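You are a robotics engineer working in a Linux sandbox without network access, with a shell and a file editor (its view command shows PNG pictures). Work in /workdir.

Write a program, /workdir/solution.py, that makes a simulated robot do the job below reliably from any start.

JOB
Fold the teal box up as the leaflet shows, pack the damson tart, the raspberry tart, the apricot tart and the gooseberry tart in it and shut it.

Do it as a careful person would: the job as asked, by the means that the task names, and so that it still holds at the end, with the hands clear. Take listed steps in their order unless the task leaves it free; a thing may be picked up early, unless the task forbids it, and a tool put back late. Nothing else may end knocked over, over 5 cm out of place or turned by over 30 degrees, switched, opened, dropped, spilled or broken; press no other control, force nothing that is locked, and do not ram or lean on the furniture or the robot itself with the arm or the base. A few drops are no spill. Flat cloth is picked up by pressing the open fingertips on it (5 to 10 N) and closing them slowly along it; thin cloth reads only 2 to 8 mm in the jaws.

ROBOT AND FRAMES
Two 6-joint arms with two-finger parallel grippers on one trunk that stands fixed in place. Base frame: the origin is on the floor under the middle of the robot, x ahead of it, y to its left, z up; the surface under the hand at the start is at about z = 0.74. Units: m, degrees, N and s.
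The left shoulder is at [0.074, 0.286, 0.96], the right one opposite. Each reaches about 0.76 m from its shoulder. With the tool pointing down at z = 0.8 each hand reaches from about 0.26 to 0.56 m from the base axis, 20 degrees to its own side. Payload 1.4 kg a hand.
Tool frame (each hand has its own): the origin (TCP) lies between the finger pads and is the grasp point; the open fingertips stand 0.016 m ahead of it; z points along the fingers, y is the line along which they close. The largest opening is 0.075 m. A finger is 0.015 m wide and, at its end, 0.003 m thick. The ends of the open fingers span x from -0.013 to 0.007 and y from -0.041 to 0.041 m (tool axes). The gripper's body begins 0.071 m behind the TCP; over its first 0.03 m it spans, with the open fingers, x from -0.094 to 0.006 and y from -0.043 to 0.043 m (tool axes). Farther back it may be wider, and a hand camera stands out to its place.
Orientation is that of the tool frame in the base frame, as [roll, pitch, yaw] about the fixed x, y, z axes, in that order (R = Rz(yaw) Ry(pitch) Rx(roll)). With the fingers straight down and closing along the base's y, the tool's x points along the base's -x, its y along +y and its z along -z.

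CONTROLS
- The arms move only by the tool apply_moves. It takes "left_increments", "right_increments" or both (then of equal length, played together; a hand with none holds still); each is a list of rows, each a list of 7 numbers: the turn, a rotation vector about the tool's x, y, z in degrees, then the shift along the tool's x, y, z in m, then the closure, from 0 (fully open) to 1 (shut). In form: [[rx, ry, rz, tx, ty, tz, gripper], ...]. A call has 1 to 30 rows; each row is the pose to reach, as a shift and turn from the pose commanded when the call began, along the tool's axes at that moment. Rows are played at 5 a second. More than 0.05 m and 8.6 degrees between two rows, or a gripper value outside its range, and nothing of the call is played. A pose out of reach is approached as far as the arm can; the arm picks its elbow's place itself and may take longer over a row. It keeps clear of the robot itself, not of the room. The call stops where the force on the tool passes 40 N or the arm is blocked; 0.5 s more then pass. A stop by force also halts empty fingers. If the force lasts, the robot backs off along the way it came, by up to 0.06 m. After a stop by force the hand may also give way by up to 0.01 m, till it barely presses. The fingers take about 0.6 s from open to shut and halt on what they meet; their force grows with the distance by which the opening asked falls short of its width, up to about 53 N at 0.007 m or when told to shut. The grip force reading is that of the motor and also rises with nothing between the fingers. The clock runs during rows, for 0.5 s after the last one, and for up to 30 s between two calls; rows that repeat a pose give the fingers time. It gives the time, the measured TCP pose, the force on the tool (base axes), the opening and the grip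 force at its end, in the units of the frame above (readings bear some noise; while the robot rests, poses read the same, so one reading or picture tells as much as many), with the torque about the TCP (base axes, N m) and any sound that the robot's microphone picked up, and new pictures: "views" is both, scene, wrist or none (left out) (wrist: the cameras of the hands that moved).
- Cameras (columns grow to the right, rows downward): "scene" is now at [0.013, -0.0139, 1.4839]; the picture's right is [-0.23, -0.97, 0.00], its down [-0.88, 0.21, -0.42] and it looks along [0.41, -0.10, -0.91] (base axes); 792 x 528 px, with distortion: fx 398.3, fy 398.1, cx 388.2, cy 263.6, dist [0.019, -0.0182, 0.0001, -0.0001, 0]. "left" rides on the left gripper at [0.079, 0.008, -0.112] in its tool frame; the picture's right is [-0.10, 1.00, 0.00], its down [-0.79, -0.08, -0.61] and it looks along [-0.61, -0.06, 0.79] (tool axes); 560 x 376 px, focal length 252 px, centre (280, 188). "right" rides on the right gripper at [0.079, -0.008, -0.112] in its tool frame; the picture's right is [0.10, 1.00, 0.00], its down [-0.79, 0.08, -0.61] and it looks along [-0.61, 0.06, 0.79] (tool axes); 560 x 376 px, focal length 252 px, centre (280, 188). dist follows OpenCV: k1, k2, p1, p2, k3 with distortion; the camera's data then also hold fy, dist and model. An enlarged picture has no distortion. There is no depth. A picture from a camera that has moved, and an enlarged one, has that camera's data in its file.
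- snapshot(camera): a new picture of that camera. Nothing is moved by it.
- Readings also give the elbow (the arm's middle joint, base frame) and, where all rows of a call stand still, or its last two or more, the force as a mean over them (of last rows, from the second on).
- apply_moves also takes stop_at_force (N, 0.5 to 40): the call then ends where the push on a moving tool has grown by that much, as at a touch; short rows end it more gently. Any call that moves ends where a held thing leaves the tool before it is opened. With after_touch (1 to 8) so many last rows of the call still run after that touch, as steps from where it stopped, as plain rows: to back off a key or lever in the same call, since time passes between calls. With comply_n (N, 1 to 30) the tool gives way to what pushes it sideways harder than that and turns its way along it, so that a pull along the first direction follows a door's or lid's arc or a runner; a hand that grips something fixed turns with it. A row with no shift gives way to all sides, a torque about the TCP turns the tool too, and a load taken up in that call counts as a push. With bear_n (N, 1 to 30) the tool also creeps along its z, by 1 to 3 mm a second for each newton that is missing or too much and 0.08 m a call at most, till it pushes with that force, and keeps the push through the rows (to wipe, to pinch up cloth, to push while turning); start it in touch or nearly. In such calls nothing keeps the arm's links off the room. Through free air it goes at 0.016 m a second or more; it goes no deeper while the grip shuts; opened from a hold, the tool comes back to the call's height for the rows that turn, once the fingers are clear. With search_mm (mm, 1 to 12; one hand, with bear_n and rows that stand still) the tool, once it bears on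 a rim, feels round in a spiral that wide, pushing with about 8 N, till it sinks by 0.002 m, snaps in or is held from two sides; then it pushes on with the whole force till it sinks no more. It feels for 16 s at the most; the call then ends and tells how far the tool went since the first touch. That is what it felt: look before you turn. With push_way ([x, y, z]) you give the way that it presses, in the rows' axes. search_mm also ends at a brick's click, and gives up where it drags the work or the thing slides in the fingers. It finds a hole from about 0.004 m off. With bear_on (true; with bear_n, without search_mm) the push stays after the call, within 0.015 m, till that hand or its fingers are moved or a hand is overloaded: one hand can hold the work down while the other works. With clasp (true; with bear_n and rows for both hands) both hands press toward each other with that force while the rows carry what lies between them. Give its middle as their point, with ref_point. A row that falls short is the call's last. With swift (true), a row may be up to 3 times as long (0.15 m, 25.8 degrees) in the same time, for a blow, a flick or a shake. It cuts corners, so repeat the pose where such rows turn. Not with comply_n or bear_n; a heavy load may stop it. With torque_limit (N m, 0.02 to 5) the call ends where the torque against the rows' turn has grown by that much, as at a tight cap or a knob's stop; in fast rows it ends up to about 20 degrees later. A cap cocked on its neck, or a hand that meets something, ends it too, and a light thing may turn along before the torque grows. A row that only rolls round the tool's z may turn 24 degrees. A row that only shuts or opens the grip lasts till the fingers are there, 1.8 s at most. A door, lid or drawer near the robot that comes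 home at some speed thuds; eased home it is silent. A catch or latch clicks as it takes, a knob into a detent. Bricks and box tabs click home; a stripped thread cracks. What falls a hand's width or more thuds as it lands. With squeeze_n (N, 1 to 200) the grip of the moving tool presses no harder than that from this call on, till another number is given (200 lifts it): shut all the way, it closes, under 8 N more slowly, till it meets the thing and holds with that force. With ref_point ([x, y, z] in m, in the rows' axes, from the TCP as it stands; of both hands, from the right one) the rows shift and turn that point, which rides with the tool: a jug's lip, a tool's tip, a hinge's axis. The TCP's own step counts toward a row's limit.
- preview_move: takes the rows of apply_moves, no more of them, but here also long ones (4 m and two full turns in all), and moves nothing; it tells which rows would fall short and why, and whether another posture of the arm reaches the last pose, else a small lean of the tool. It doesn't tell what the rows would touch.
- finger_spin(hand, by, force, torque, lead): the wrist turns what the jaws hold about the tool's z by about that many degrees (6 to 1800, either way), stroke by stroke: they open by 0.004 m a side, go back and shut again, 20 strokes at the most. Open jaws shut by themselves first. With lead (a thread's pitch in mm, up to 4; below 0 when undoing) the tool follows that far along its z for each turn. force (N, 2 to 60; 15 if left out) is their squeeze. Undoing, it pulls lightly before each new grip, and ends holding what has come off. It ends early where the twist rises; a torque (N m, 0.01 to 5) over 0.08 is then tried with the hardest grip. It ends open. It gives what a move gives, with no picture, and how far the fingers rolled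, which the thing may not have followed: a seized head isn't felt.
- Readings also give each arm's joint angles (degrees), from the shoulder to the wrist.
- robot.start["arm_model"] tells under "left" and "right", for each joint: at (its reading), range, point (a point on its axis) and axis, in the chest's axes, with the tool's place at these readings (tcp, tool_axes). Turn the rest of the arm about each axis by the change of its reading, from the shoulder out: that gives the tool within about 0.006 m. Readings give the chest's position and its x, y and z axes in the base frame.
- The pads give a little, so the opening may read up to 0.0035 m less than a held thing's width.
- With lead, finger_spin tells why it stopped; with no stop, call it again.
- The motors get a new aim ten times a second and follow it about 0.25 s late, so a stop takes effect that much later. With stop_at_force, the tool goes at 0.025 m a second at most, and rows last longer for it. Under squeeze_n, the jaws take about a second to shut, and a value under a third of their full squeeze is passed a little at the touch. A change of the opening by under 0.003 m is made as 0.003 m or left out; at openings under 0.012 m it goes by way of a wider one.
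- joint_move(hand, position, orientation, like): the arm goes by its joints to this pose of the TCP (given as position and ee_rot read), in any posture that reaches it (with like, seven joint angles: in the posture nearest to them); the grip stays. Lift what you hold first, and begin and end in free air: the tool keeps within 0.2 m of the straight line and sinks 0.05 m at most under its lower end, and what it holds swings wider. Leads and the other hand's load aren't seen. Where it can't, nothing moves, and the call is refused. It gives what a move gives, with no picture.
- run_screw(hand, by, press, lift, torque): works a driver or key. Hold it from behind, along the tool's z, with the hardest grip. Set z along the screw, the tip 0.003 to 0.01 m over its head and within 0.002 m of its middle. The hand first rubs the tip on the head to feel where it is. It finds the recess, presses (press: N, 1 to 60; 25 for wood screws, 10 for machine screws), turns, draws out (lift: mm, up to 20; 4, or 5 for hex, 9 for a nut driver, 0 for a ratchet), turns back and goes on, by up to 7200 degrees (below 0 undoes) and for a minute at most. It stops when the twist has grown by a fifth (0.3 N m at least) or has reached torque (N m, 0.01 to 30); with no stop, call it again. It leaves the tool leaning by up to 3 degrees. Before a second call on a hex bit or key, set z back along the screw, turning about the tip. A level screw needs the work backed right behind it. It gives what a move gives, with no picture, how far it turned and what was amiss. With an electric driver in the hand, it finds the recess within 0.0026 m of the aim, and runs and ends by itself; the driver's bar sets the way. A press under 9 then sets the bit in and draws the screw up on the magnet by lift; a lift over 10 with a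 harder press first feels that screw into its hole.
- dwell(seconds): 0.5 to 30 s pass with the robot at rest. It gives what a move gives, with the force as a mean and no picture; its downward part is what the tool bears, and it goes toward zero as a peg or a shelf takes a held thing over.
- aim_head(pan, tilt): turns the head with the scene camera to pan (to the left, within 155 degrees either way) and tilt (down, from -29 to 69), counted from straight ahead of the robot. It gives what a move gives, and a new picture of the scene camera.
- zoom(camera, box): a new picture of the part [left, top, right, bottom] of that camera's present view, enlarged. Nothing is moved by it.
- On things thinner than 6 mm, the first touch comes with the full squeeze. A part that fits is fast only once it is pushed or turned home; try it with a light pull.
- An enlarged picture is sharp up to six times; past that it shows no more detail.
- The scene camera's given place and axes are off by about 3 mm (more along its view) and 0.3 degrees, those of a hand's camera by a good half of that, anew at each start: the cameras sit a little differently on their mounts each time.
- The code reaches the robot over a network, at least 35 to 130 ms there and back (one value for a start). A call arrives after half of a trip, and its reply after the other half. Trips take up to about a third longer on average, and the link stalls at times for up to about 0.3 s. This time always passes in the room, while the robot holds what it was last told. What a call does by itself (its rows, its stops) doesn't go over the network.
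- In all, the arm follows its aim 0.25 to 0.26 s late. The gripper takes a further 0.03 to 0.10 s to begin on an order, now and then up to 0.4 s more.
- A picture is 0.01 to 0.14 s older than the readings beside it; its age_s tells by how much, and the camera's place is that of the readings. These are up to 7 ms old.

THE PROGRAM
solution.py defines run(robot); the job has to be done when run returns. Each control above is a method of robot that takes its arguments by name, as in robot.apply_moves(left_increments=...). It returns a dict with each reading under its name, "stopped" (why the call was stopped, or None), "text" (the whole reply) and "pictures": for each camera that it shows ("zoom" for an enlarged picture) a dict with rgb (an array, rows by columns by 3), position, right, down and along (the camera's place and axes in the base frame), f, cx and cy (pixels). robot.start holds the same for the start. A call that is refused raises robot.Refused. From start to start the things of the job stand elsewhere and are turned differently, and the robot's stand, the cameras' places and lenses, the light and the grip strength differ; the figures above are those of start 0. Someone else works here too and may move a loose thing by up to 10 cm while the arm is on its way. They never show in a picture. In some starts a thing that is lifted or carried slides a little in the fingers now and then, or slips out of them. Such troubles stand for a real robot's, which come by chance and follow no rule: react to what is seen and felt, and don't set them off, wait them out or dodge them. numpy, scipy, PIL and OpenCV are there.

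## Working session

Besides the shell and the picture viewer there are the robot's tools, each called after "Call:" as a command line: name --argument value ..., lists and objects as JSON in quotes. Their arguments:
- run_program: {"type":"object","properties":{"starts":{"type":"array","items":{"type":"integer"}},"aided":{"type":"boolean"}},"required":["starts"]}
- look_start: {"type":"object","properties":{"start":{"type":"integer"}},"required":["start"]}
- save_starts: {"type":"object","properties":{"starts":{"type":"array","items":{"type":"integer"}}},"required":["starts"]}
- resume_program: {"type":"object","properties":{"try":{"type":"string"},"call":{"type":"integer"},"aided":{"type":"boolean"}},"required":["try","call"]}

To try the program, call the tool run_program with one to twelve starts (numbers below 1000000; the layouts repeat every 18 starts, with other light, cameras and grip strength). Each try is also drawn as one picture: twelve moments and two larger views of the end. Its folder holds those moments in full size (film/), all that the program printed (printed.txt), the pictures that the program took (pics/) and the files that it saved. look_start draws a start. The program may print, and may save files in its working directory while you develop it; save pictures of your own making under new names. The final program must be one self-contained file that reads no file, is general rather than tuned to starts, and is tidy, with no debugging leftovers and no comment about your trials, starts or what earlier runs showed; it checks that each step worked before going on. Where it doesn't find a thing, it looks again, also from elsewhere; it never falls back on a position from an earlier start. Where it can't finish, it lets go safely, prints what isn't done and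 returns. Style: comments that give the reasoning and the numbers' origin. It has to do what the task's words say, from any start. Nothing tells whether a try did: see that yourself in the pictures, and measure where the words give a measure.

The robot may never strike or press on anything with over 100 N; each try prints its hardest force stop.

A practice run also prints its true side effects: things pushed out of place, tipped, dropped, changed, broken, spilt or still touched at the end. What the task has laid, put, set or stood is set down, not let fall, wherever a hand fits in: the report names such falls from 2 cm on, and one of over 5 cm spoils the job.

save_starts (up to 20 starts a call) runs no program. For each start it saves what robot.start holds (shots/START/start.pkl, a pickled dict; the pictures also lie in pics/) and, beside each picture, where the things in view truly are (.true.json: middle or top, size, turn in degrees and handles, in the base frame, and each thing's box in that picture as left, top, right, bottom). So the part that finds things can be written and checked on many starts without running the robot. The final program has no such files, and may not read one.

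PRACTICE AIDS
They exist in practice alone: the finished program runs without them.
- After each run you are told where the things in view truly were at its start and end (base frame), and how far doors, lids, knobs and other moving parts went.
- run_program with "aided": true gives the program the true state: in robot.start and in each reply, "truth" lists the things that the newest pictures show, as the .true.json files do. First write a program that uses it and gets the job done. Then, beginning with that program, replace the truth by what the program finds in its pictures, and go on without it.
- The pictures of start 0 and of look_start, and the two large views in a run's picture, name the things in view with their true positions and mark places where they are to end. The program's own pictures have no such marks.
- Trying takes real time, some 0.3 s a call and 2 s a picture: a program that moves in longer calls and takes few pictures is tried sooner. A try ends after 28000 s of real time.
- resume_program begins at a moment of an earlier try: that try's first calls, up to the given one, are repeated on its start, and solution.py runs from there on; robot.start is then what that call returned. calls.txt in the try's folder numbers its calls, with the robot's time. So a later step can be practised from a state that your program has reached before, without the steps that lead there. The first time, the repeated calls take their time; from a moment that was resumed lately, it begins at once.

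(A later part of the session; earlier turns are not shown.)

```bash
cd /workdir && sed -n 420,600p steps.py; cat main.py; cat dev.py; cat exp.py
```

```text
            rig.move(right, [way], step=10)
        for squeeze in (40, 53, 53):
            rig.move(right, rock, step=10, squeeze_n=squeeze)
            if right.opening < 11.5:  # the finished wall is 9.6 mm thick
                self.stroke_down(right, *stroke)
                break
        rig.jaws(right, right.opening + 7)
        rig.move(right, away)
        rig.move(left, [Way(upright[0].tool, 0)])
        rig.jaws(left, 30)
        rig.move(left, [Way(upright[0].tool + 45 * EZ)])

    def stroke_down(self, arm, high, low):
        """Under a light squeeze the pads slide down the front wall, and take the inner one along until its tabs click."""
        clicks = self.rig.clicks
        for _ in range(2):
            self.rig.jaws(arm, high.opening)
            self.rig.move(arm, [high] * 2, step=8)
            self.rig.jaws(arm, 0, squeeze_n=10)
            friction = min(2 * 0.6 * arm.grip, 26)
            self.rig.move(arm, [Way(low.tool, 0, -friction * EZ, low.at)] * 3 + [low], step=10)
            if self.rig.clicks > clicks:
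                break

    def lock_front(self):
        """Roll the front wall over the ears; once it stays there, press its tabs home. If they don't click, they missed the slots."""
        self.pressed = self.angles["front"] > 80 and not self.pressed
        if not self.pressed:
            return self.roll_front()
        plan, = self.arrange(WALLS, pressing(self.angles, 28, "left"), content=0)
        self.press(plan)
        self.ease_off(plan)

    def raise_back(self):
        plan, = self.arrange(WALLS, tipping(self.angles))
        try:
            self.handle(plan, 7, squeeze=40)
        finally:
            self.expect(back=32.0)

    # ------------------------------------------------------------ packing and shutting

    def grip_readings(self, arm, count):
        """Empty jaws read 0.1 N, give or take as much; on a tart the readings scatter by 0.45 N."""
        for _ in range(count):
            self.rig.wait(0.5)
            yield arm.grip

    def take_tart(self, arm):
        """Close on a tart until it pushes back with about 1 N, four times its weight. Tells whether it is there.

        Told a force, the jaws overshoot on pastry, so they are told ever smaller widths instead: the pads bear from
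        about 49 mm on. They make no step under 3 mm, so they come to each width from a wider one.
        """
        self.rig.move(arm, [Way(arm.way.tool, TART_WIDTH + more) for more in (13, 9, 5) if TART_WIDTH + more < arm.way.opening])
        for width in np.arange(49.4, 45.5, -0.7):
            self.rig.move(arm, [Way(arm.way.tool, width + more) for more in (3.5, 0)])
            if sum(self.grip_readings(arm, 4)) / 4 > 0.85:
                return True
        return False

    def pack(self):
        """Carry the first tart that isn't in its place yet."""
        rig, waiting = self.rig, [name for name in FILLINGS if not self.is_packed(name)]
        if waiting[0] not in self.tarts:
            self.seek(waiting[0])
        places = [self.tarts[name] for name in waiting if name in self.tarts]
        packed = [self.box.local(place) for name, place in self.tarts.items() if name not in waiting]
        plan, = self.arrange(PACKING, Packing(places, packed, self.angles), content=-2)
        arm, ((hover,), (pick,), toward, over, (put,), (away,)) = plan.arm, plan.legs
        self.go(arm, hover)
        place = self.find_tart(self.hand_view(arm), waiting[0], places[0])
        if place is None or np.linalg.norm(place - places[0]) > 12:
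            raise Failed("the %s tart has been moved" % waiting[0])
        pick = Way(pick.tool + (place - places[0]))
        self.reach(arm, [pick] * 2, step=10, squeeze_n=200)
        if not self.take_tart(arm):
            raise Failed("the %s tart isn't between the fingers" % waiting[0])
        if rig.move(arm, toward) or self.box_moved() or rig.move(arm, over):
            rig.move(arm, onward(arm, (toward + over)[::-1]))
            put, away = pick, hover
        # The robot takes so light a hold for a lost one now and then. So it is checked here, where the
        # fingertips are still above a tart that has fallen, and one that hasn't would have no way to fall.
        rig.move(arm, [Way(put.tool + (TART_HEIGHT - 1) * EZ)], step=12)
        if not any(reading > 0.5 for reading in self.grip_readings(arm, 10)):
            raise Failed("the %s tart has slipped out" % waiting[0])
        rig.move(arm, [put] * 2, step=8)
        rig.jaws(arm, away.opening)
        rig.move(arm, [away], step=12)

    def shut(self):
        """Bring the lid down, and hold it there while its creases take a set."""
        if self.angles["back"] + self.angles["lid"] > 168:  # the flap is in already
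            closer, = self.arrange(PACKING, pressing(self.angles, 6, "left", 0), content=0)
            self.press(closer)
            away = closer.legs[1][0], closer.legs[0][0]
        else:
            tucker, closer = self.arrange(PACKING, tucking(self.angles), closing(self.angles), content=2)
            self.tuck(tucker, closer)
            away = closer.legs[-1]
        self.angles, self.guesses = {**self.angles, "back": 87.5, "lid": 92.0, "flap": 90.0}, LID_GUESSES
        self.rig.wait(12)
        self.rig.move(closer.arm, away[:1], step=3)
        self.rig.move(closer.arm, away[1:])

    def tuck(self, tucker, closer):
        rig, (right, down, out, inward, off) = self.rig, self.approach(tucker)
        self.reach(right, down + down[-1:], step=8, squeeze_n=8)
        left, (hover, over, lower, home, _) = closer.arm, closer.legs
        self.go(left, hover[0])
        self.guesses = LID_GUESSES

        def check():
            """The finger comes to rest within 2 mm of its aim, unless card stands on card, which mustn't be forced."""
            if left.tool(left.way.at)[2] > left.way.tool(left.way.at)[2] + 4.5:
                rig.move(right, [backed_off(right.way, 40)])
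                rig.move(left, over[:-6:-1], step=12)
                raise Failed("the lid caught on a wall")

        rig.move(left, over, step=12)
        rig.move(right, out, step=15)
        rig.move(left, lower[:1] * 2, step=8)
        check()
        rig.move(right, inward[:1], step=8)
        rig.together(lower, inward)
        check()
        rig.move(right, off, step=10)
        rig.move(left, home, step=4)
        check()

    # ------------------------------------------------------------ the leaflet's steps

    def steps(self):
        """Each as (what is to be done, whether it is, how, details)."""
        def stands(name, least):
            return lambda: self.angles[name] > least

        steps = [("learning the %s arm" % arm.name, lambda arm=arm: arm.calibrated, self.calibrate, arm) for arm in (self.left, self.right)]
        steps += [("raising the sides", stands(name, 72), self.raise_side, name) for name in ("sideL", "sideR")]
        steps += [("turning the front ears in", stands(name, 74), self.turn_front_ear, name) for name in ("fearL", "fearR")]
        steps += [("rolling the front wall over", lambda: self.pressed and self.rig.clicks and self.angles["front"] > 80, self.lock_front)]
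        steps += [("turning the back ears in", stands(name, 76), self.bend, name, WALLS, True) for name in ("bearR", "bearL")]
        steps += [("loosening the wings", stands(name, 12), self.pinch, name) for name in ("wingL", "wingR")]
        steps += [("raising the back wall", stands("back", 24), self.raise_back)]
        steps += [("folding the wings and the flap", stands(name, least), self.bend, name, station)
                  for name, least, station in (("wingR", 81, WINGS), ("wingL", 81, WINGS), ("flap", 60, PACKING))]
        steps += [("packing the %s tart" % name, lambda count=count: all(map(self.is_packed, list(FILLINGS)[:count])), self.pack)
                  for count, name in enumerate(FILLINGS, 1)]
        return steps + [("shutting the lid", lambda: self.angles["back"] + self.angles["lid"] > 177.5 and not any(map(self.is_packed, FILLINGS)),
                         self.shut)]

    def begin(self):
        """Find the flat blank, and set the head's camera right by it."""
        self.park(self.left)
        self.park(self.right)
        for gaze in GAZES[:1] + GAZES:
            self.head.aim(gaze)
            self.box = self.head.level()
            if self.box:
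                return self.look()
        raise Failed("the blank is not to be seen")


def run(robot):
    job = Job(robot)
    steps = job.steps()
    try:
        job.begin()
        while steps:
            job.until(*steps[0])
            steps.pop(0)
    except Exception as trouble:  # whatever it is, the hands have to let go
        print("Gave up (%r). Not done: %s." % (trouble, ", ".join(dict.fromkeys(step[0] for step in steps))))
        with contextlib.suppress(*job.troubles):
            job.withdraw()
    else:
        print("The box is folded, packed and shut.")


# ---------------------------------------------------------------- practice only
import pickle, sys, time, traceback
np.set_printoptions(precision=1, suppress=True, linewidth=200)
NAMES = {'left side':'sideL','right side':'sideR','left front ear':'fearL','right front ear':'fearR','left back ear':'bearL','right back ear':'bearR',
         'front wall':'front','wall top':'top','inner wall':'inner','back wall':'back','lid':'lid','lid flap':'flap','left lid wing':'wingL','right lid wing':'wingR'}
MID = {'base':(0,0,0),'sideL':(-105.6,0,0),'sideR':(105.6,0,0),'fearL':(-106,-112.7,0),'fearR':(106,-112.7,0),'bearL':(-106,110.7,0),'bearR':(106,110.7,0),
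       'front':(0,-110.7,0),'top':(0,-138.1,0),'back':(0,110.8,0),'lid':(0,216.5,0),'flap':(0,317.5,0)}
class Spy:
    """counts the calls and keeps the newest truth"""
    def __init__(self, robot): self.robot, self.calls, self.truth, self.pics = robot, 0, robot.start.get('truth', []), 0; self.start, self.Refused = robot.start, robot.Refused
    def resume(self, calls):
        self.calls = calls; self.start = dict(self.dwell(seconds=.5)); self.start['pictures'] = {h: {'rgb': np.zeros((376, 560, 3))} for h in ('left', 'right')}; return self
    def __getattr__(self, name):
        def call(**k):
            self.calls += 1
            r = getattr(self.robot, name)(**k)
            if r.get('truth'): self.truth = r['truth']
            if name == 'zoom': self.pics += 1; self.zoomed = [self.pics, r['pictures']['zoom']['f'], r['pictures']['zoom']['cx']]
            if r.get('stopped'): say('   STOP #%d %s' % (self.calls, r['stopped'].split(';')[0].split('(the read')[0].replace('stopped in ', '').replace('the force on the tool passed its limit at', 'force')[:50]) + ' o%.1f/%.1f g%.1f/%.1f' % (r['left_opening'] * 1000, r['right_opening'] * 1000, r['left_gripper_force'], r['right_gripper_force']))
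            if 'thud' in r['text'].lower() or 'crack' in r['text'].lower(): say('   SOUND ' + r['text'][-200:])
            return r
        return call
LINES = []
def say(*a): print(*a); LINES.append(' '.join(map(str, a)))
TRUE = dict.fromkeys(PANELS, 0.0)
def truth(job):
    things = job.rig.robot.truth
    T = {t['name'][9:]: t for t in things if t['name'].startswith('teal box')}
    for k, n in NAMES.items():
        TRUE[n] = T[k]['now'] if k in T else job.angles[n]
    tarts = {t['name'].split()[0]: vec(*t['centre']) * 1000 - 9 * EZ for t in things if t['name'].endswith('tart')}
    F = panel_frames(TRUE); A, B = [], []
    for k, n in list(NAMES.items()) + [('', 'base')]:
        if k in T and n in MID: A.append(F[n](MID[n])[:2]); B.append(np.array(T[k]['centre'][:2]) * 1000)
    if len(A) < 3: return None, TRUE, tarts
    A, B = np.array(A), np.array(B); a, b = A - A.mean(0), B - B.mean(0)
    yaw = atan2((a[:,0]*b[:,1]-a[:,1]*b[:,0]).sum(), (a*b).sum()); c = B.mean(0) - turn(yaw*EZ)[:2,:2] @ A.mean(0)
    return level(*c, 740, yaw), TRUE, tarts
SCORE = [0]
_sight_box = sight_box
def sight_box(*a):
    r = _sight_box(*a); SCORE.append(r[0])
    return r
_find_tart, LOW = find_tart, {}
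def find_tart(view, name, middle, reach, cell, table):
    r = _find_tart(view, name, middle, reach, cell, table)
    if cell < 1 and 0.3 < r[1] < min(0.5, LOW.get(name, 1) - 0.03): LOW[name] = r[1]; say('  weak %s %.2f' % (name, r[1]))
    return r
VERBOSE = [0]; STATES = {}
def save(job):
    state = dict(zoom=job.rig.robot.zoomed, job={k: v for k, v in vars(job).items() if k in ('box', 'angles', 'guesses', 'table', 'boards', 'signs', 'tarts', 'things') or type(v) in (int, float, bool, np.bool_)},
        arms=[{k: getattr(a, k) for k in ('error', 'mount', 'calibrated', 'parked')} for a in (job.left, job.right)], head=job.head.error, clicks=job.rig.clicks)
    def plain(v):
        if isinstance(v, Frame): return ('F', v.p.round(3).tolist(), rotvec(v.R).round(5).tolist())
        if isinstance(v, np.ndarray): return ('A', v.round(3).tolist())
        if isinstance(v, dict): return {k: plain(x) for k, x in v.items() if k != 'things'}
        if isinstance(v, list): return [plain(x) for x in v]
        return v.item() if isinstance(v, np.generic) else v
    STATES[job.rig.robot.calls] = plain(state); pickle.dump(STATES, open('states.pkl', 'wb'))
def restore(job, S):
    def rich(v):
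        if isinstance(v, tuple) and v[0] == 'F': return Frame(v[1], turn(v[2]))
        if isinstance(v, tuple) and v[0] == 'A': return np.array(v[1])
        if isinstance(v, dict): return {k: rich(x) for k, x in v.items()}
        return [rich(x) for x in v] if isinstance(v, list) else v
    S = rich(S); vars(job).update(S['job']); job.head.error = S['head']; job.rig.clicks = S['clicks']; job.take_stock(); job.table = job.table or [vec(243,-470,740),vec(760,740,740)]
    for arm, a in zip((job.left, job.right), S['arms']):
        vars(arm).update(a); arm.correct(arm.error[:11]); arm.take(job.rig.reply); arm.settle(); arm.way.opening = 0 if arm.opening < 2 else arm.opening; job.rig.sync(arm)
def watch(job):
    look, move, choose, arrange, shift = job.look, job.rig.move, job.choose, job.arrange, job.shift
    shown = dict(job.angles)
    def looked():
        del SCORE[:]; look(); box, T, tarts = truth(job); save(job)
        s = '#%d s%.0f%s (%.0f %.0f %.0f)' % (job.rig.robot.calls, 100 * max(SCORE), '!' * ((len(SCORE) - 1) // 3), *job.box.p[:2], job.box.yaw)
        for k, v in job.angles.items():
            if (abs(v - shown[k]) > 3.5 and not (k != 'front' and v == LOCKED.get(k))) or (box and abs(v - T[k]) > 4 and k not in ('top', 'inner')): s += ' %s=%.0f' % (k, v) + ('(%.0f)' % T[k] if box and abs(T[k] - v) > 2 else ''); shown[k] = v
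        for k in FILLINGS:
            if job.angles['lid'] > 80: pass
            elif k not in job.tarts: s += ' no-' + k
            elif k in tarts and np.abs(job.tarts[k] - tarts[k]).max() > 11: s += ' %s off %s' % (k, job.tarts[k] - tarts[k])
            elif job.is_packed(k) and k not in shown: s += ' %s at %s' % (k, job.box.local(job.tarts[k])[:2]); shown[k] = 1
        if len(job.boards) != 1 or len(job.signs) != 1: s += ' boards %d signs %d' % (len(job.boards), len(job.signs))
        say(s + (' clicks %d' % job.rig.clicks if job.rig.clicks != shown.get('c', 0) else '')); shown['c'] = job.rig.clicks
    def arranged(*a, **k):
        t = time.time(); plans = arrange(*a, **k); say('  %s %s' % (sys._getframe(1).f_code.co_name, ' '.join('%s%.0f' % (p.arm.name[0], p.merit) for p in plans))); return plans
    def shifted(goal, paths, slide): say('  %s>(%.0f %.0f %.0f)' % ('-~'[paths is dragging], *goal.p[:2], goal.yaw)); r = shift(goal, paths, slide); r or say('NO'); return r
    def traced(arm, ways, *a, **k):
        stop = move(arm, ways, *a, **k)
        f = sys._getframe(1)
        while f.f_code.co_name in ('jaws', 'reach'): f = f.f_back
        if VERBOSE[0] and job.box and f.f_code.co_name != 'travel':
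            w = arm.way; at = job.box.local(arm.tool(w.at)); e = at - job.box.local(w.tool(w.at)); old = dict(TRUE); T = truth(job)[1]
            print('    %s:%s at' % (f.f_code.co_name, arm.name[0]), at, 'e', e, 'F', (arm.force @ job.box.R).round(), 'o%.1f g%.0f' % (arm.opening, arm.grip),
                  ' '.join('%s=%.0f' % (k, v) for k, v in T.items() if abs(v - old[k]) > 1), 'CLICK' if 'click' in job.rig.reply['text'].lower() else '')
        return stop
    job.look, job.rig.move, job.arrange, job.shift = looked, traced, arranged, shifted
def run(robot):
    job = Job(Spy(robot).resume(CALL) if STATE else Spy(robot)); watch(job); t = time.time()
    try:
        if STATE: restore(job, STATE)
        main(job)
    except Exception: say(traceback.format_exc()[-700:] if sys.exc_info()[0] is not Failed else 'FAILED %s' % sys.exc_info()[1])
    print('END calls %d real %.0fs' % (job.rig.robot.calls, time.time() - t)); print('\n' * 3000 + LINES[-1][-100:])
TAIL = 2
def do(job, first=0, last=99):
    for what, done, *act in job.steps()[first:last]:
        if not done(): say('==', act[1] if len(act) > 1 and isinstance(act[1], str) else what)
        job.until(what, done, *act)
def probe(job, arm, tag=''):
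    """the true fingertips, from the hand's camera"""
    job.rig.wait(.5); view = View(job.rig.zoom(arm.name, (0, 0), (560, 376)), arm.tool * arm.mount)
    view.teal[hand_shadow(view, arm.mount, arm.opening)] = np.nan
    seen = fit_box(view, job.box, job.angles, (12, 8, 5, 3, 2, 1.5, 1.5), vec(30, 30, 15, 4, 4, 4))[0]
    f = lambda box, tool: '%s %s' % tuple(box.local(tool(fingertip(s, arm.opening))) for s in (1, -1))
    print('  probe', tag, 'cam', f(seen, arm.tool), 'read', f(job.box, arm.tool), 'plan', f(job.box, arm.way.tool), 'o%.1f' % arm.opening, border_score(view, seen, job.angles))
def snap(job, lo=(-90,-110,0), hi=(90,110,130)):
    job.head.view(job.box(np.array(list(itertools.product(*zip(lo, hi))), float)), 5)
    print('      ', ' '.join('%s=%.0f' % (NAMES[t['name'][9:]], t['now']) for t in job.rig.robot.truth if 'now' in t and NAMES[t['name'][9:]] in family('back')))
def main(job):
    job.look(); VERBOSE[0] = 1; rig = job.rig
    print(job.left.error)
    plan, = job.arrange(WINGS, bending('wingL', job.angles))
    arm, around, out, back, away = job.approach(plan)
    def info(tag):
        print(tag, 'q', arm.q, 'short', arm.shortfall(arm.q + arm.error[:6]), 'astray', difference(arm.told, arm.read)); probe(job, arm, tag)
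        job.head.view(job.box(np.array(list(itertools.product((-170, 0), (150, 330), (0, 160))), float)), 5)
    info('hover')
    job.reach(arm, around, step=10, squeeze_n=30); info('around')
    rig.jaws(arm, 0, rows=1); info('shut')
    rig.move(arm, out[:1], step=4, holding=True); info('out')
```

```bash
cd /workdir && cat paths.py
```

```text
# ---------------------------------------------------------------- paths of the hands, in the box's frame

FRONT_PANELS = ("front", "top", "inner", "fearL", "fearR")
AMPLE = 8.0  # so much room, in mm or in degrees of a joint, is as good as more


class Plan:
    """A path that an arm can follow, in legs of some ways each."""

    def __init__(self, merit, arm, legs):
        self.merit, self.arm, self.legs = merit, arm, legs


class Paths:
    """The paths by which a hand could do one thing, each as (cost, legs), and the panels that it has to touch."""

    def __init__(self, hands, paths, angles, touched):
        self.hands, self.card, self.paths, tools = hands, card_points(angles, touched), [], []
        for cost, legs in paths:
            ways = sum(legs, [])
            # The hand keeps the same room to the box wherever that lies.
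            room = min(hand_gap(way.tool.local(way.box(self.card)), way.opening).min() for way in ways)
            if room > 0:
                self.paths.append((cost + max(5 - room, 0) / 2, len(tools), legs))
                tools += [way.tool for way in ways]
        self.tools = Frame([tool.p for tool in tools], np.array([tool.R for tool in tools]))

    def plans(self, rig, box, things, least, other=None):
        """The plans that have the least room, first those that best keep off the joints' stops and all else."""
        def room_for(arm, ways, room):
            for way in ways:
                if room >= least:
                    room = min(room, arm.margin(way), rig.clearance(arm, way.tool, way.opening, things, other),
                               cdist(arm.bulk_at(way.tool)[1], way.box(self.card)).min() - FOREARM_RADIUS)
            return room

        if not self.paths:
            return
        costs, starts, paths = zip(*self.paths)
        found, hopes = [], []
        for arm in (getattr(rig, hand) for hand in self.hands):
            margins = np.minimum.reduceat(arm.margin(Way(box * self.tools)), starts)
            hopes += [(min(margin, AMPLE), cost - min(costs), arm, legs) for margin, cost, legs in zip(margins, costs, paths)]
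        for room, cost, arm, legs in sorted((hope for hope in hopes if hope[0] >= least), key=lambda hope: hope[1] - hope[0]):
            while found and found[-1].merit >= room - cost:
                yield found.pop()
            legs = [[way.on(box) for way in leg] for leg in legs]
            if (room := room_for(arm, sum(legs, []), room)) >= least:
                found = sorted([Plan(room - cost, arm, legs)] + found, key=lambda plan: plan.merit)
        yield from found[::-1]


def hold(point, heading, flip, pitch=0.0):
    """A grip on the faces of the card, in the flat blank's axes: where the fingers end and which way they point.

    With pitch the hand leans toward its camera's side, in the card's plane.
    """
    z = vec(cos(heading), sin(heading), 0)
    return placed((*point, 0), axes(z, flip * cross(EZ, z)) @ turn(-pitch * EY), TIP)


def leaning(lean, pitch, flip=1):
    """The fingers close along the box's y; the hand leans to the front by lean, and to its camera's side by pitch."""
    return turn(lean * EX) @ axes(-EZ, -flip * EX) @ turn(-pitch * EY)


def backed_off(way, distance):
    return Way(way.tool + -distance * way.tool.R[:, 2], way.opening, box=way.box)


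def over_table(way):
    """Backed off until the fingers' corners are 2 mm over the table, on which a leaning finger would jam."""
    corners = way.tool([TIP + (x, side * (way.opening / 2 + 2.2), 0) for x in (-6, 6) for side in (1, -1)])
    return backed_off(way, max(2 - corners[:, 2].min(), 0) / max(-way.tool.R[2, 2], 0.3))


def places_on(name):
    """Where along its crease a panel may be taken, each with its cost."""
    middle, span = {"side": (0, 60), "wing": (228, 30), "flap": (0, 40)}[name[:4]]
    return (0, middle), (1, middle - span), (1, middle + span)


def pinching(name, angles):
    """Raise a panel that lies on the table, far enough for a finger to get under it.

    One finger presses on the card inside the crease, the other squeezes the panel's edge, and the hand
    rolls about the first. The forces stay within the hand, so neither the light blank nor the soft arm
    has to take them. The edge creeps off the fingertip within seconds, so it is one quick stroke.
    """
    inset, end, length, parent = 13, 43, reach_of(name), PANELS[name][0]
    first = -atan2(CARD + 0.3, inset + length)  # rolled back at first, so that the outer finger reaches the table
    press, push = 29, 6  # at a friction of 0.6 the inner finger then bears a squeeze of 17 N

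    def chord(angle):
        """From the inner fingertip to the lower corner of the edge: how far out and how far up."""
        return inset + length * cos(angle) + CARD / 2 * sin(angle), length * sin(angle) - CARD / 2 * (1 + cos(angle))

    out, up = chord(max(angles[name], 0))
    on_pad = max(up * cos(first) - out * sin(first), 0)
    stroke = []
    for out, up in map(chord, np.linspace(max(angles[name], 0), end, 9)):
        width = np.sqrt(out ** 2 + up ** 2 - on_pad ** 2)
        stroke.append((atan2(up, out) - atan2(on_pad, width), width))
    (_, width), (last, narrow) = stroke[0], stroke[-1]
    wide = min(width + 12, FULL_OPENING)

    def path(along, finger):
        crease = panel_frame(parent, angles) * crease_frame(name, along)

        def way(roll, width, opening, press=0.0, push=0.0, lift=0.0):
            at = fingertip(finger, width)
            R = turn(roll * EY) @ axes(-EZ, finger * EY)
            return Way(crease * placed((inset, 0, CARD / 2 + lift), R, at), opening, crease.R @ vec(push, 0, -press), at)

        spread = first * width / wide, wide, wide
        return ([way(*spread, lift=12)], [way(*spread, lift=-1), way(*spread, press)],
                [way(first, width, width - 2, press, push)], [way(roll, w, w, press, push) for roll, w in stroke[1:]],
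                [way(last, narrow + 14, narrow + 14, 8)],
                [way(last, narrow + 14, narrow + 14, lift=-1), way(last / 2, narrow + 14, narrow + 14, lift=45)])

    return Paths(("left",), [(cost, path(along, finger)) for cost, along in places_on(name) for finger in (1, -1)],
                 angles, family(name) + [parent])


def edge_grips(name, angles):
    """Grips (cost, hold, angle) over a panel's outer edge. The panel comes to that angle as the fingers close."""
    start, length, grips = angles[name], reach_of(name), []
    aloft = PANELS[name][0] == "lid"
    choice = (0, 10, 20) if name == "flap" else (25, 40, 55, 62, 70, 80) if aloft else (55, 62, 70, 80)
    for angle in sorted({max(start, angle) for angle in choice}):
        if angle - start > 56:  # with a friction of 0.6 the fingers would squeeze the panel out
            continue
        depth = 20 if aloft else min(25, (length * sin(start) - 3) / sin(angle))
        for cost, along in places_on(name):
            crease = crease_frame(name, along)
            grips += [(cost + (angle - start) / 12 + abs(pitch) / 12,
                       hold(crease((depth - length, 0, 0))[:2], crease.yaw, flip, pitch), angle)
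                      for flip in (1, -1) for pitch in ((-35, -20, 0, 20, 35) if aloft else (0, 25))]
    return grips


def ear_grips(name, angles):
    """Grips on an ear from above. The fingers widen to one side, and have to stay clear of the side wall."""
    across, along, grips = (1 if name[-1] == "R" else -1), (1 if name[0] == "b" else -1), []
    for flip in (1, -1):
        outward = hold((0, 0), 90 + 90 * across, flip).R[1, 0] * along < 0
        point = (across * (SIDE_EDGE - 24), along * (EAR_CREASE + (28 if outward else 42)))
        grips += [((not outward) + pitch / 8, hold(point, 90 + 90 * across, flip, pitch), angles[name])
                  for pitch in ((0, 15) if outward else (0,))]
    return grips


def handling(name, angles, grip, angle, out, back):
    """Take a panel by its faces, bring it through two legs of (its angle, the box's pose, press) and let it go."""
    def panel(angle):
        return panel_frame(name, {**angles, name: angle})

    def way(angle, box=Frame(), press=0.0):
        return Way(box * panel(angle) * grip, 0, -press * EZ, box=box)

    # The panel lies aslant between the open fingers, its edge on the outer pad.
    crease = crease_frame(name)
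    edge = crease((-reach_of(name), crease.local(grip(TIP))[1], 0))
    depth = min(np.linalg.norm(edge - grip(TIP)), 30)
    opening = depth * abs(np.tan(np.radians(angle - angles[name]))) + 24
    shift = panel(angles[name])(edge) - panel(angle)(edge) + panel(angle).R[:, 2] * (opening / 2 - 12)
    around, last = Way(way(angle).tool + shift, opening), way(*back[-1])
    return ([backed_off(around, depth + 15)], [over_table(Way(around.tool, opening - less)) for less in (0, 18)],
            [way(*point) for point in out], [way(*point) for point in back],
            [backed_off(Way(last.tool, 42, box=last.box), depth + 15)])


def bending(name, angles, press=5.0):
    """Turn a panel about its crease, while the table keeps the rest from turning.

    It springs back by four tenths, so it goes as far as its neighbours allow. A lid that stands up is laid on
    the table meanwhile, by rocking the box.
    """
    # A side that lies low gives too short a grip for the whole way, so it is first brought half up.
    # The flap is left at 70 degrees: its spring against the front wall is what holds the lid shut.
    end = {"side": 134 if angles[name] > 28 else 90, "fear": 150, "bear": 150, "wing": 148, "flap": 122}[name[:4]]
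    rest = max(angles[name], KEPT * end)
    rock = angles["back"] + angles["lid"] if PANELS[name][0] == "lid" else 0

    def path(grip, angle):
        upright, first = max(angle, 80), 0 if rock else press / 2
        out = [(angle, Frame(), first), (upright, Frame(), first)]
        out += [(upright, rocked(t * rock), t * press / 3) for t in (0.25, 0.5, 0.75, 1) if rock]
        out += [(a, rocked(rock), press) for a in np.linspace(upright, end, 7)[1:]]
        back = [(a, rocked(rock)) for a in np.linspace(end, rest, 5)[1:]] + [(rest, rocked(t * rock)) for t in (0.67, 0.33, 0) if rock]
        return handling(name, angles, grip, angle, out, back)

    grips = ear_grips(name, angles) if "ear" in name else edge_grips(name, angles)
    return Paths(("left",), [(cost, path(grip, angle)) for cost, grip, angle in grips], angles, family(name))


def by_the_front(angles, hands, height, out, back):
    """Grip the double wall from above, down to a height, and bring the box through two legs of (pose, press)."""
    def path(grip):
        def leg(points):
            return [Way(box * grip, 0, -press * EZ, box=box) for box, press in points]

        last = back[-1][0]
        return [Way(grip + 45 * EZ, 36)], [Way(grip, 36)], leg(out), leg(back), [Way(last * grip + 45 * EZ, 36, box=last)]

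    return Paths(hands, [(abs(along) / 20 + abs(pitch) / 12, path(placed((along, 3.3 - END_CREASE, height), leaning(0, pitch, flip), TIP)))
                         for along in (-30, 0, 30) for flip in (1, -1) for pitch in (-30, -15, 0, 15, 30, 45)], angles, FRONT_PANELS)


def hauling(angles, poses):
    """Slide the box through some poses by its double wall."""
    return by_the_front(angles, ("left", "right"), TART_HEIGHT + 11, [(box, 0) for box in poses], [(poses[-1], 0)])


def carrying(angles, poses):
    """Slide the box through some poses by the side that stands higher."""
    name = "sideR" if angles["sideR"] > angles["sideL"] + 20 else "sideL"

    def path(grip, angle):
        press = (angle - angles[name]) / 20  # against the crease's spring
        return handling(name, angles, grip, angle, [(angle, box, press) for box in poses], [(angle, poses[-1], press)])

    return Paths(("left",), [(cost, path(grip, angle)) for cost, grip, angle in edge_grips(name, angles)], angles, family(name))


def dragging(angles, poses):
    """Slide the blank under the shut fingertips, which hold on it better than it does on the table."""
    def path(x, heading, pitch):
        corner = lowest_corner(pitch)

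        def way(box, lift, press=0.0, push=0.0):
            force = push * unit(poses[-1].p + 1e-6) - press * EZ
            return Way(box * placed((x, 30, CARD + lift), turn(heading * EZ) @ leaning(0, pitch), corner), 0, force, corner, box)

        return [way(poses[0], 25)], [way(box, 0, 8, min(i, 3)) for i, box in enumerate(poses)], [way(poses[-1], 25)]

    return Paths(("left", "right"), [(pitch / 12 - x / 40, path(x, heading, pitch)) for x in (0, -55)
                                     for heading in (-45, 0, 45) for pitch in (0, 15, 30)], angles, ["base", "back"])


def tipping(angles):
    """Stand the tray on the back wall and set it down again: the table does the bending, and the lid comes up."""
    rocks = np.linspace(0, 82, 13)
    return by_the_front(angles, ("left",), 17, [(rocked(a), 1 + a / 12) for a in rocks],
                        [(rocked(a), max(a - 35, 0) / 6) for a in rocks[-2::-1]])


def holding(angles):
    """Grip a side near its back end, and tip the blank about its far end if a finger doesn't fit under the near one."""
    tipped = rocked(6.5 if angles["front"] + angles["top"] + angles["inner"] < 35 else 0, FLAP_EDGE)

    def path(name, flip, pitch):
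        crease = crease_frame(name, 60)
        grip = hold(crease((25 - WALL, 0, 0))[:2], crease.yaw, flip * crease.R[0, 0], flip * pitch)
        at, upright = panel_frame(name, angles) * grip, panel_frame(name, {name: 90}) * grip
        return [Way(at + 45 * EZ, 30)], [Way(at, 30)], [Way(tipped * upright, 0, box=tipped)], [Way(upright, 0, -5 * EZ)]

    # The hand leans to the back, out of the other one's way. It had best take the near side, unless the far one sags.
    best = "sideR" if angles["sideR"] < angles["sideL"] - 7 else "sideL"
    return Paths(("left",), [(cost + 2 * (name != best), path(name, flip, pitch)) for name in ("sideL", "sideR")
                             for cost, flip, pitch in ((0, 1, 35), (0, -1, 20), (1, 1, 20), (1, -1, 5))], angles, ["sideL", "sideR"])


def rolling(angles):
    """Lift the front wall against the ears, wipe the inner wall over them, squeeze it to the front wall and stroke it down.

    The front wall has to stand upright before the inner wall meets the ears, or it drags them along. The wipe keeps
    37 mm from the creases: nearer, it jams on the ears; past the wall's edge, it bends only one crease of the two,
    and the tabs stay too high. The points are the inner fingertip's y and z, the lean, the opening, the push and the press.
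    """
    def path(x, pitch):
        def way(y, z, lean, opening, push=0.0, press=0.0):
            at = fingertip(1, opening)
            return Way(placed((x, y, z), leaning(lean, pitch), at), opening, (0, push, -press), at)

        low = 6 + 6 * sin(pitch)  # the fingertip's lowest corner is then 3 mm over the base
        wipe = [(-55, 69, 35, 45, 4, 4), (-46, 50, 17, 45, 3, 5), (-49, low + 29, 0, 42, 1, 5), (-55, low + 18, 0, 35, 0, 4),
                (-63, low + 9, 0, 26, -0.5, 3)]
        if angles["front"] > 80:
            hover, down, roll = (-63, 80, 0, 40), [(-63, 30, 0, 40)], wipe[-1:]
        elif angles["top"] + angles["inner"] > 45:  # a wall that has sprung back is stood up by the outer finger
            hover, down = (-155, 100, 40, 75), [(-155, 60, 40, 75)]
            roll = [(-93, 70, 40, 75), (-72, 72, 40, 66, 1), (-58, 72, 40, 52, 3)] + wipe
        else:
            hover, down = (-205, 48, 40, 0), [(-200, 18, 40, 0), (-164, 16, 40, 0)]
            roll = [(-164, 50, 40, 0, 0, -1), (-148, 70, 40, 0, 1, -1), (-120, 76, 40, 0, 2), (-90, 80, 35, 45, 3),
                    (-70, 79, 35, 45, 4, 2)] + wipe
        # The tabs would jam on the base short of their slots. The hand leans out, so that its pad lifts the inner wall.
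        rock = [way(-82, low - 2 + lean / 4, lean, 0) for lean in (0, 0, 7, 7, 7, 0)]
        # The jaws leave wide open and go high, so that they miss a wall that springs up again.
        away = [way(-46, z, 0, FULL_OPENING) for z in (low + 3, low + 3, 100)]
        return ([way(*hover)], [way(*point) for point in down], [way(*point) for point in roll],
                [way(-63, 5, 0, 26, 0, 1), way(-74, 5, 0, 14)], rock, [way(-76, low + 11, 0, 15), way(-83, low + 2, 0, 0)], away)

    return Paths(("right",), [(pitch / 10 - x / 15, path(x, pitch)) for x in (0, -20) for pitch in (0, 15, 25, 35, 42)],
                 angles, FRONT_PANELS + ("base",))


def pressing(angles, force, hand, y=3.5 - END_CREASE):
    """The shut fingertips bear on the top of the double wall, lying across it so as not to miss it, or on the lid.

    They touch before they press: the aim for a force lies to the side, too, where the hand leans.
    """
    def path(x, lean, pitch, quarter):
        corner = lowest_corner(-lean * quarter)

        def way(z, press=0.0):
            return Way(placed((x, y - lean / 35, z), leaning(lean, pitch) @ turn(quarter * EZ), corner), 0, -press * EZ, corner)

        return [way(80)], [way(56), way(49), way(49), way(51, force)]

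    # The right hand leans to the front, out of the left one's way.
    places = itertools.product((0, -45, 45), (25, 35, 43)) if hand == "right" else [(0, 0)]
    return Paths((hand,), [(lean / 8 + abs(x) / 90 + pitch / 15, path(x, lean, pitch, quarter)) for x, lean in places
                           for pitch in (0, 15, 30) for quarter in (-90, 90)], angles, (*FRONT_PANELS, *family("lid")))


# The hands close in on the flap and the back wall, go down with the lid, and ease off once the flap is in.
# Each entry is the lid's angle, how far the hands have closed in, and the share of their push.
TUCK = ([(68, t, t) for t in np.linspace(0, 1, 6)] + [(lid, 1, 1) for lid in np.arange(68, 83, 1.25)]
        + [(83 + 4 * t, 1, 1 - t) for t in (0.2, 0.4, 0.6, 0.8, 1, 1)])


def flap_push(angles):
    """What it takes to hold the flap at 110 degrees; the edge clears the wall from 96 on."""
    return 0.075 * (110 - min(angles["flap"], 70))


def tucking(angles):
    """The fingers straddle the double wall, so that the box stays while the lid comes over. Then they push the flap in.

    The flap would else land on the wall. They hold it just past the upright, and go down with it.
    """
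    def path(lean, pitch):
        R = leaning(lean, pitch)

        def astride(z, opening):
            return Way(placed((0, 5.5 - END_CREASE, z), R, TIP), opening)

        def on_flap(lid, near, share):
            flap = panel_frame("flap", {"back": 90, "lid": lid, "flap": 186 - lid})
            lever = min(30, flap((0, FLAP_CREASE, 0))[2] - WALL - 8)
            point = flap((0, FLAP_CREASE + lever, -CARD / 2)) + (1 - near) * vec(0, -28, 8)
            return Way(placed(point, R, TIP + 2.2 * EY), 0, share * flap_push(angles) * EY)

        return ([astride(80, 42)], [astride(38, 42), astride(38, 42), astride(38, 21)],
                [backed_off(astride(38, 24), 45), on_flap(TUCK[0][0], -0.6, 0)],
                [on_flap(*entry) for entry in TUCK], [backed_off(on_flap(*TUCK[-1]), 40)])

    return Paths(("right",), [(abs(lean - 38) / 5 + pitch / 12, path(lean, pitch)) for lean in (33, 38, 45) for pitch in (0, 15, 30)],
                 angles, FRONT_PANELS)


def closing(angles):
    """A finger pushes the lid over from behind. The back wall's crease is the softer, so that wall comes up first.

    Then the hand opens, and its other finger stands behind that wall: the table alone wouldn't bear the push on the flap.
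    """
    first = angles["back"], angles["lid"]

    def path(flip, pitch):
        def way(back, lid, along, lean, up=0.0, off=0.0, press=0.0, push=0.0):
            at = lowest_corner(pitch * (not up)) + (0, -flip * (2.2 + up / 6), -up)
            lid = panel_frame("lid", {"back": max(back, first[0]), "lid": max(lid, first[1])})
            return Way(placed(lid((0, LID_CREASE + along, -CARD / 2 - off)), leaning(-lean, pitch, flip), at), 0, (0, -push, -press), at)

        def spanning(lid, near=0.0, share=0.0, press=3.5, off=0.0, height=36.0):
            at = lowest_corner(pitch) - flip * FULL_OPENING / 2 * EY
            point = panel_frame("lid", {"back": 90, "lid": lid})((0, LID_CREASE + 44 + lid / 5 + 13 * near, -CARD / 2))
            lean = np.degrees(np.arcsin((point[2] - height) / FULL_OPENING))
            force = 0, -max(share * flap_push(angles), press * cos(lid)), -press
            return Way(placed(point + off * EZ, leaning(-lean, pitch, flip), at), FULL_OPENING, force, at)

        if sum(first) < 60:  # a low lid is lifted on the finger's back
            up = [way(*first, 195, 50, 20, 10), way(*first, 166, 50, 20), way(55, 3, 164, 50, 20), way(75, 6, 164, 45, 20),
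                  way(88, 8, 140, 38), way(90, 18, 130, 25), way(90, 32, 115, 12), way(90, 45, 98, 5), way(90, 54, 85, 3)]
        else:  # one that has been bent before is pushed near its crease, or the wings would come down on the ears
            up = [way(*first, 42, 42, off=20), way(*first, 42, 42), way(70, 45, 42, 30, push=1), way(90, 54, 45, 3, push=2)]
        return (up[:1], up[1:] + [spanning(58, height=64)], [spanning(*entry) for entry in TUCK], [spanning(90, press=7.5)],
                [spanning(90, press=0, off=off) for off in (6, 50)])

    return Paths(("left",), [(abs(pitch) / 12, path(flip, pitch)) for flip in (1, -1) for pitch in (0, 15, 30, -15)],
                 angles, family("back"))


def tart_grip(place, heading, pitch):
    """The pads are on the tart's middle, and the fingers' lowest corner is 4 mm over its underside."""
    return placed(place + (4 + 7 * cos(pitch) + 6 * sin(pitch)) * EZ, turn(heading * EZ) @ leaning(0, pitch), (0, 0, 9))


class Packing:
    """The paths by which some tarts, given by their places, could be carried into the box one after the other."""

    NARROW = TART_WIDTH + 10  # the opening between the walls and the other tarts

    def __init__(self, tarts, packed, angles):
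        self.tarts, self.card = tarts, np.vstack([card_points(angles)] + [TART_SKIN + place for place in packed])
        self.spots = [spot for spot in SPOTS if all(np.linalg.norm(spot - place) > TART_WIDTH + 2 for place in packed)]

    def plans(self, rig, box, things, least):
        """The plan for the first tart, if all have one. The spots that are hardest to reach are filled first."""
        card, spots, plans = box(self.card), [tuple(box(spot)) for spot in self.spots], []

        def around(place):
            return np.vstack([card, things[(things[:, 2] > place[2] + 2) & (np.hypot(*(things - place)[:, :2].T) > 30)]])

        @functools.cache
        def grip(arm, pitch, place):
            """The best (room, heading, opening) at a place."""
            points, found = around(place), []
            opening = self.NARROW if np.abs(box.local(place)).max() < END_CREASE else FULL_OPENING
            for heading in sorted(range(-120, 121, 15), key=abs):
                tools, room = [tart_grip(place + rise * EZ, heading - 15 * arm.side, pitch) for rise in (0, 20, 45, 65)], AMPLE
                for tool in tools[::-1]:
                    if room >= least:
                        room = min(room, arm.margin(Way(tool)))
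                        room = min(room, rig.clearance(arm, tool, opening, points) + 2) if room >= least else room
                if room >= least:
                    found.append((room - abs(heading) / 60, heading - 15 * arm.side, opening))
                if found and max(found)[0] > AMPLE - abs(heading) / 60 - 1:
                    break
            return max(found, default=None)

        def carry(arm, pitch, start, spot):
            (_, first, opening), (_, last, _) = grip(arm, pitch, tuple(start)), grip(arm, pitch, spot)

            def way(place, t, opening=None):
                return Way(tart_grip(place, first + t * (last - first), pitch), opening)

            # No higher than the other tarts and the walls ask for, so that a slip would be a short fall.
            low, high, points = [], [], around(start)
            for t in np.linspace(0, 1, int(np.linalg.norm(spot - start) / 24) + 2):
                place = start + t * (spot - start)
                if np.abs(box.local(place)[:2]).max() < END_CREASE + TART_WIDTH / 2 + 34:
                    high.append(way(vec(*place[:2], TABLE + WALL + 12), t))
                else:
                    low.append(way(vec(*place[:2], TABLE + BOARD + TART_HEIGHT + 10), t))
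            if all(arm.margin(way) > least / 2 and rig.clearance(arm, way.tool, TART_WIDTH, points) > least for way in low + high):
                # The pose over the spot is repeated, or the arm would cut that corner.
                return ([way(start + 45 * EZ, 0, opening)], [way(start, 0)], low, high + high[-1:],
                        [way(spot - EZ / 2, 1)], [way(spot + 65 * EZ, 1, self.NARROW)])

        for start in self.tarts:
            options = []
            for arm, pitch in itertools.product((rig.right, rig.left), (0, 12, 24, 36, 44)):
                pick = grip(arm, pitch, tuple(start))
                for spot in spots if pick else ():
                    if put := grip(arm, pitch, spot):
                        merit = min(pick[0], put[0]) - pitch / 8
                        options.append((merit + np.linalg.norm(spot - arm.foot((60, 300 * arm.side, TABLE))) / 8, merit, arm, pitch, spot))
            for _, merit, arm, pitch, spot in sorted(options, key=lambda option: -option[0]):
                if legs := carry(arm, pitch, start, spot):
                    plans.append(Plan(merit, arm, legs))
                    spots.remove(spot)
                    break
            else:
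                return
        yield Plan(min(plan.merit for plan in plans), plans[0].arm, plans[0].legs)
```

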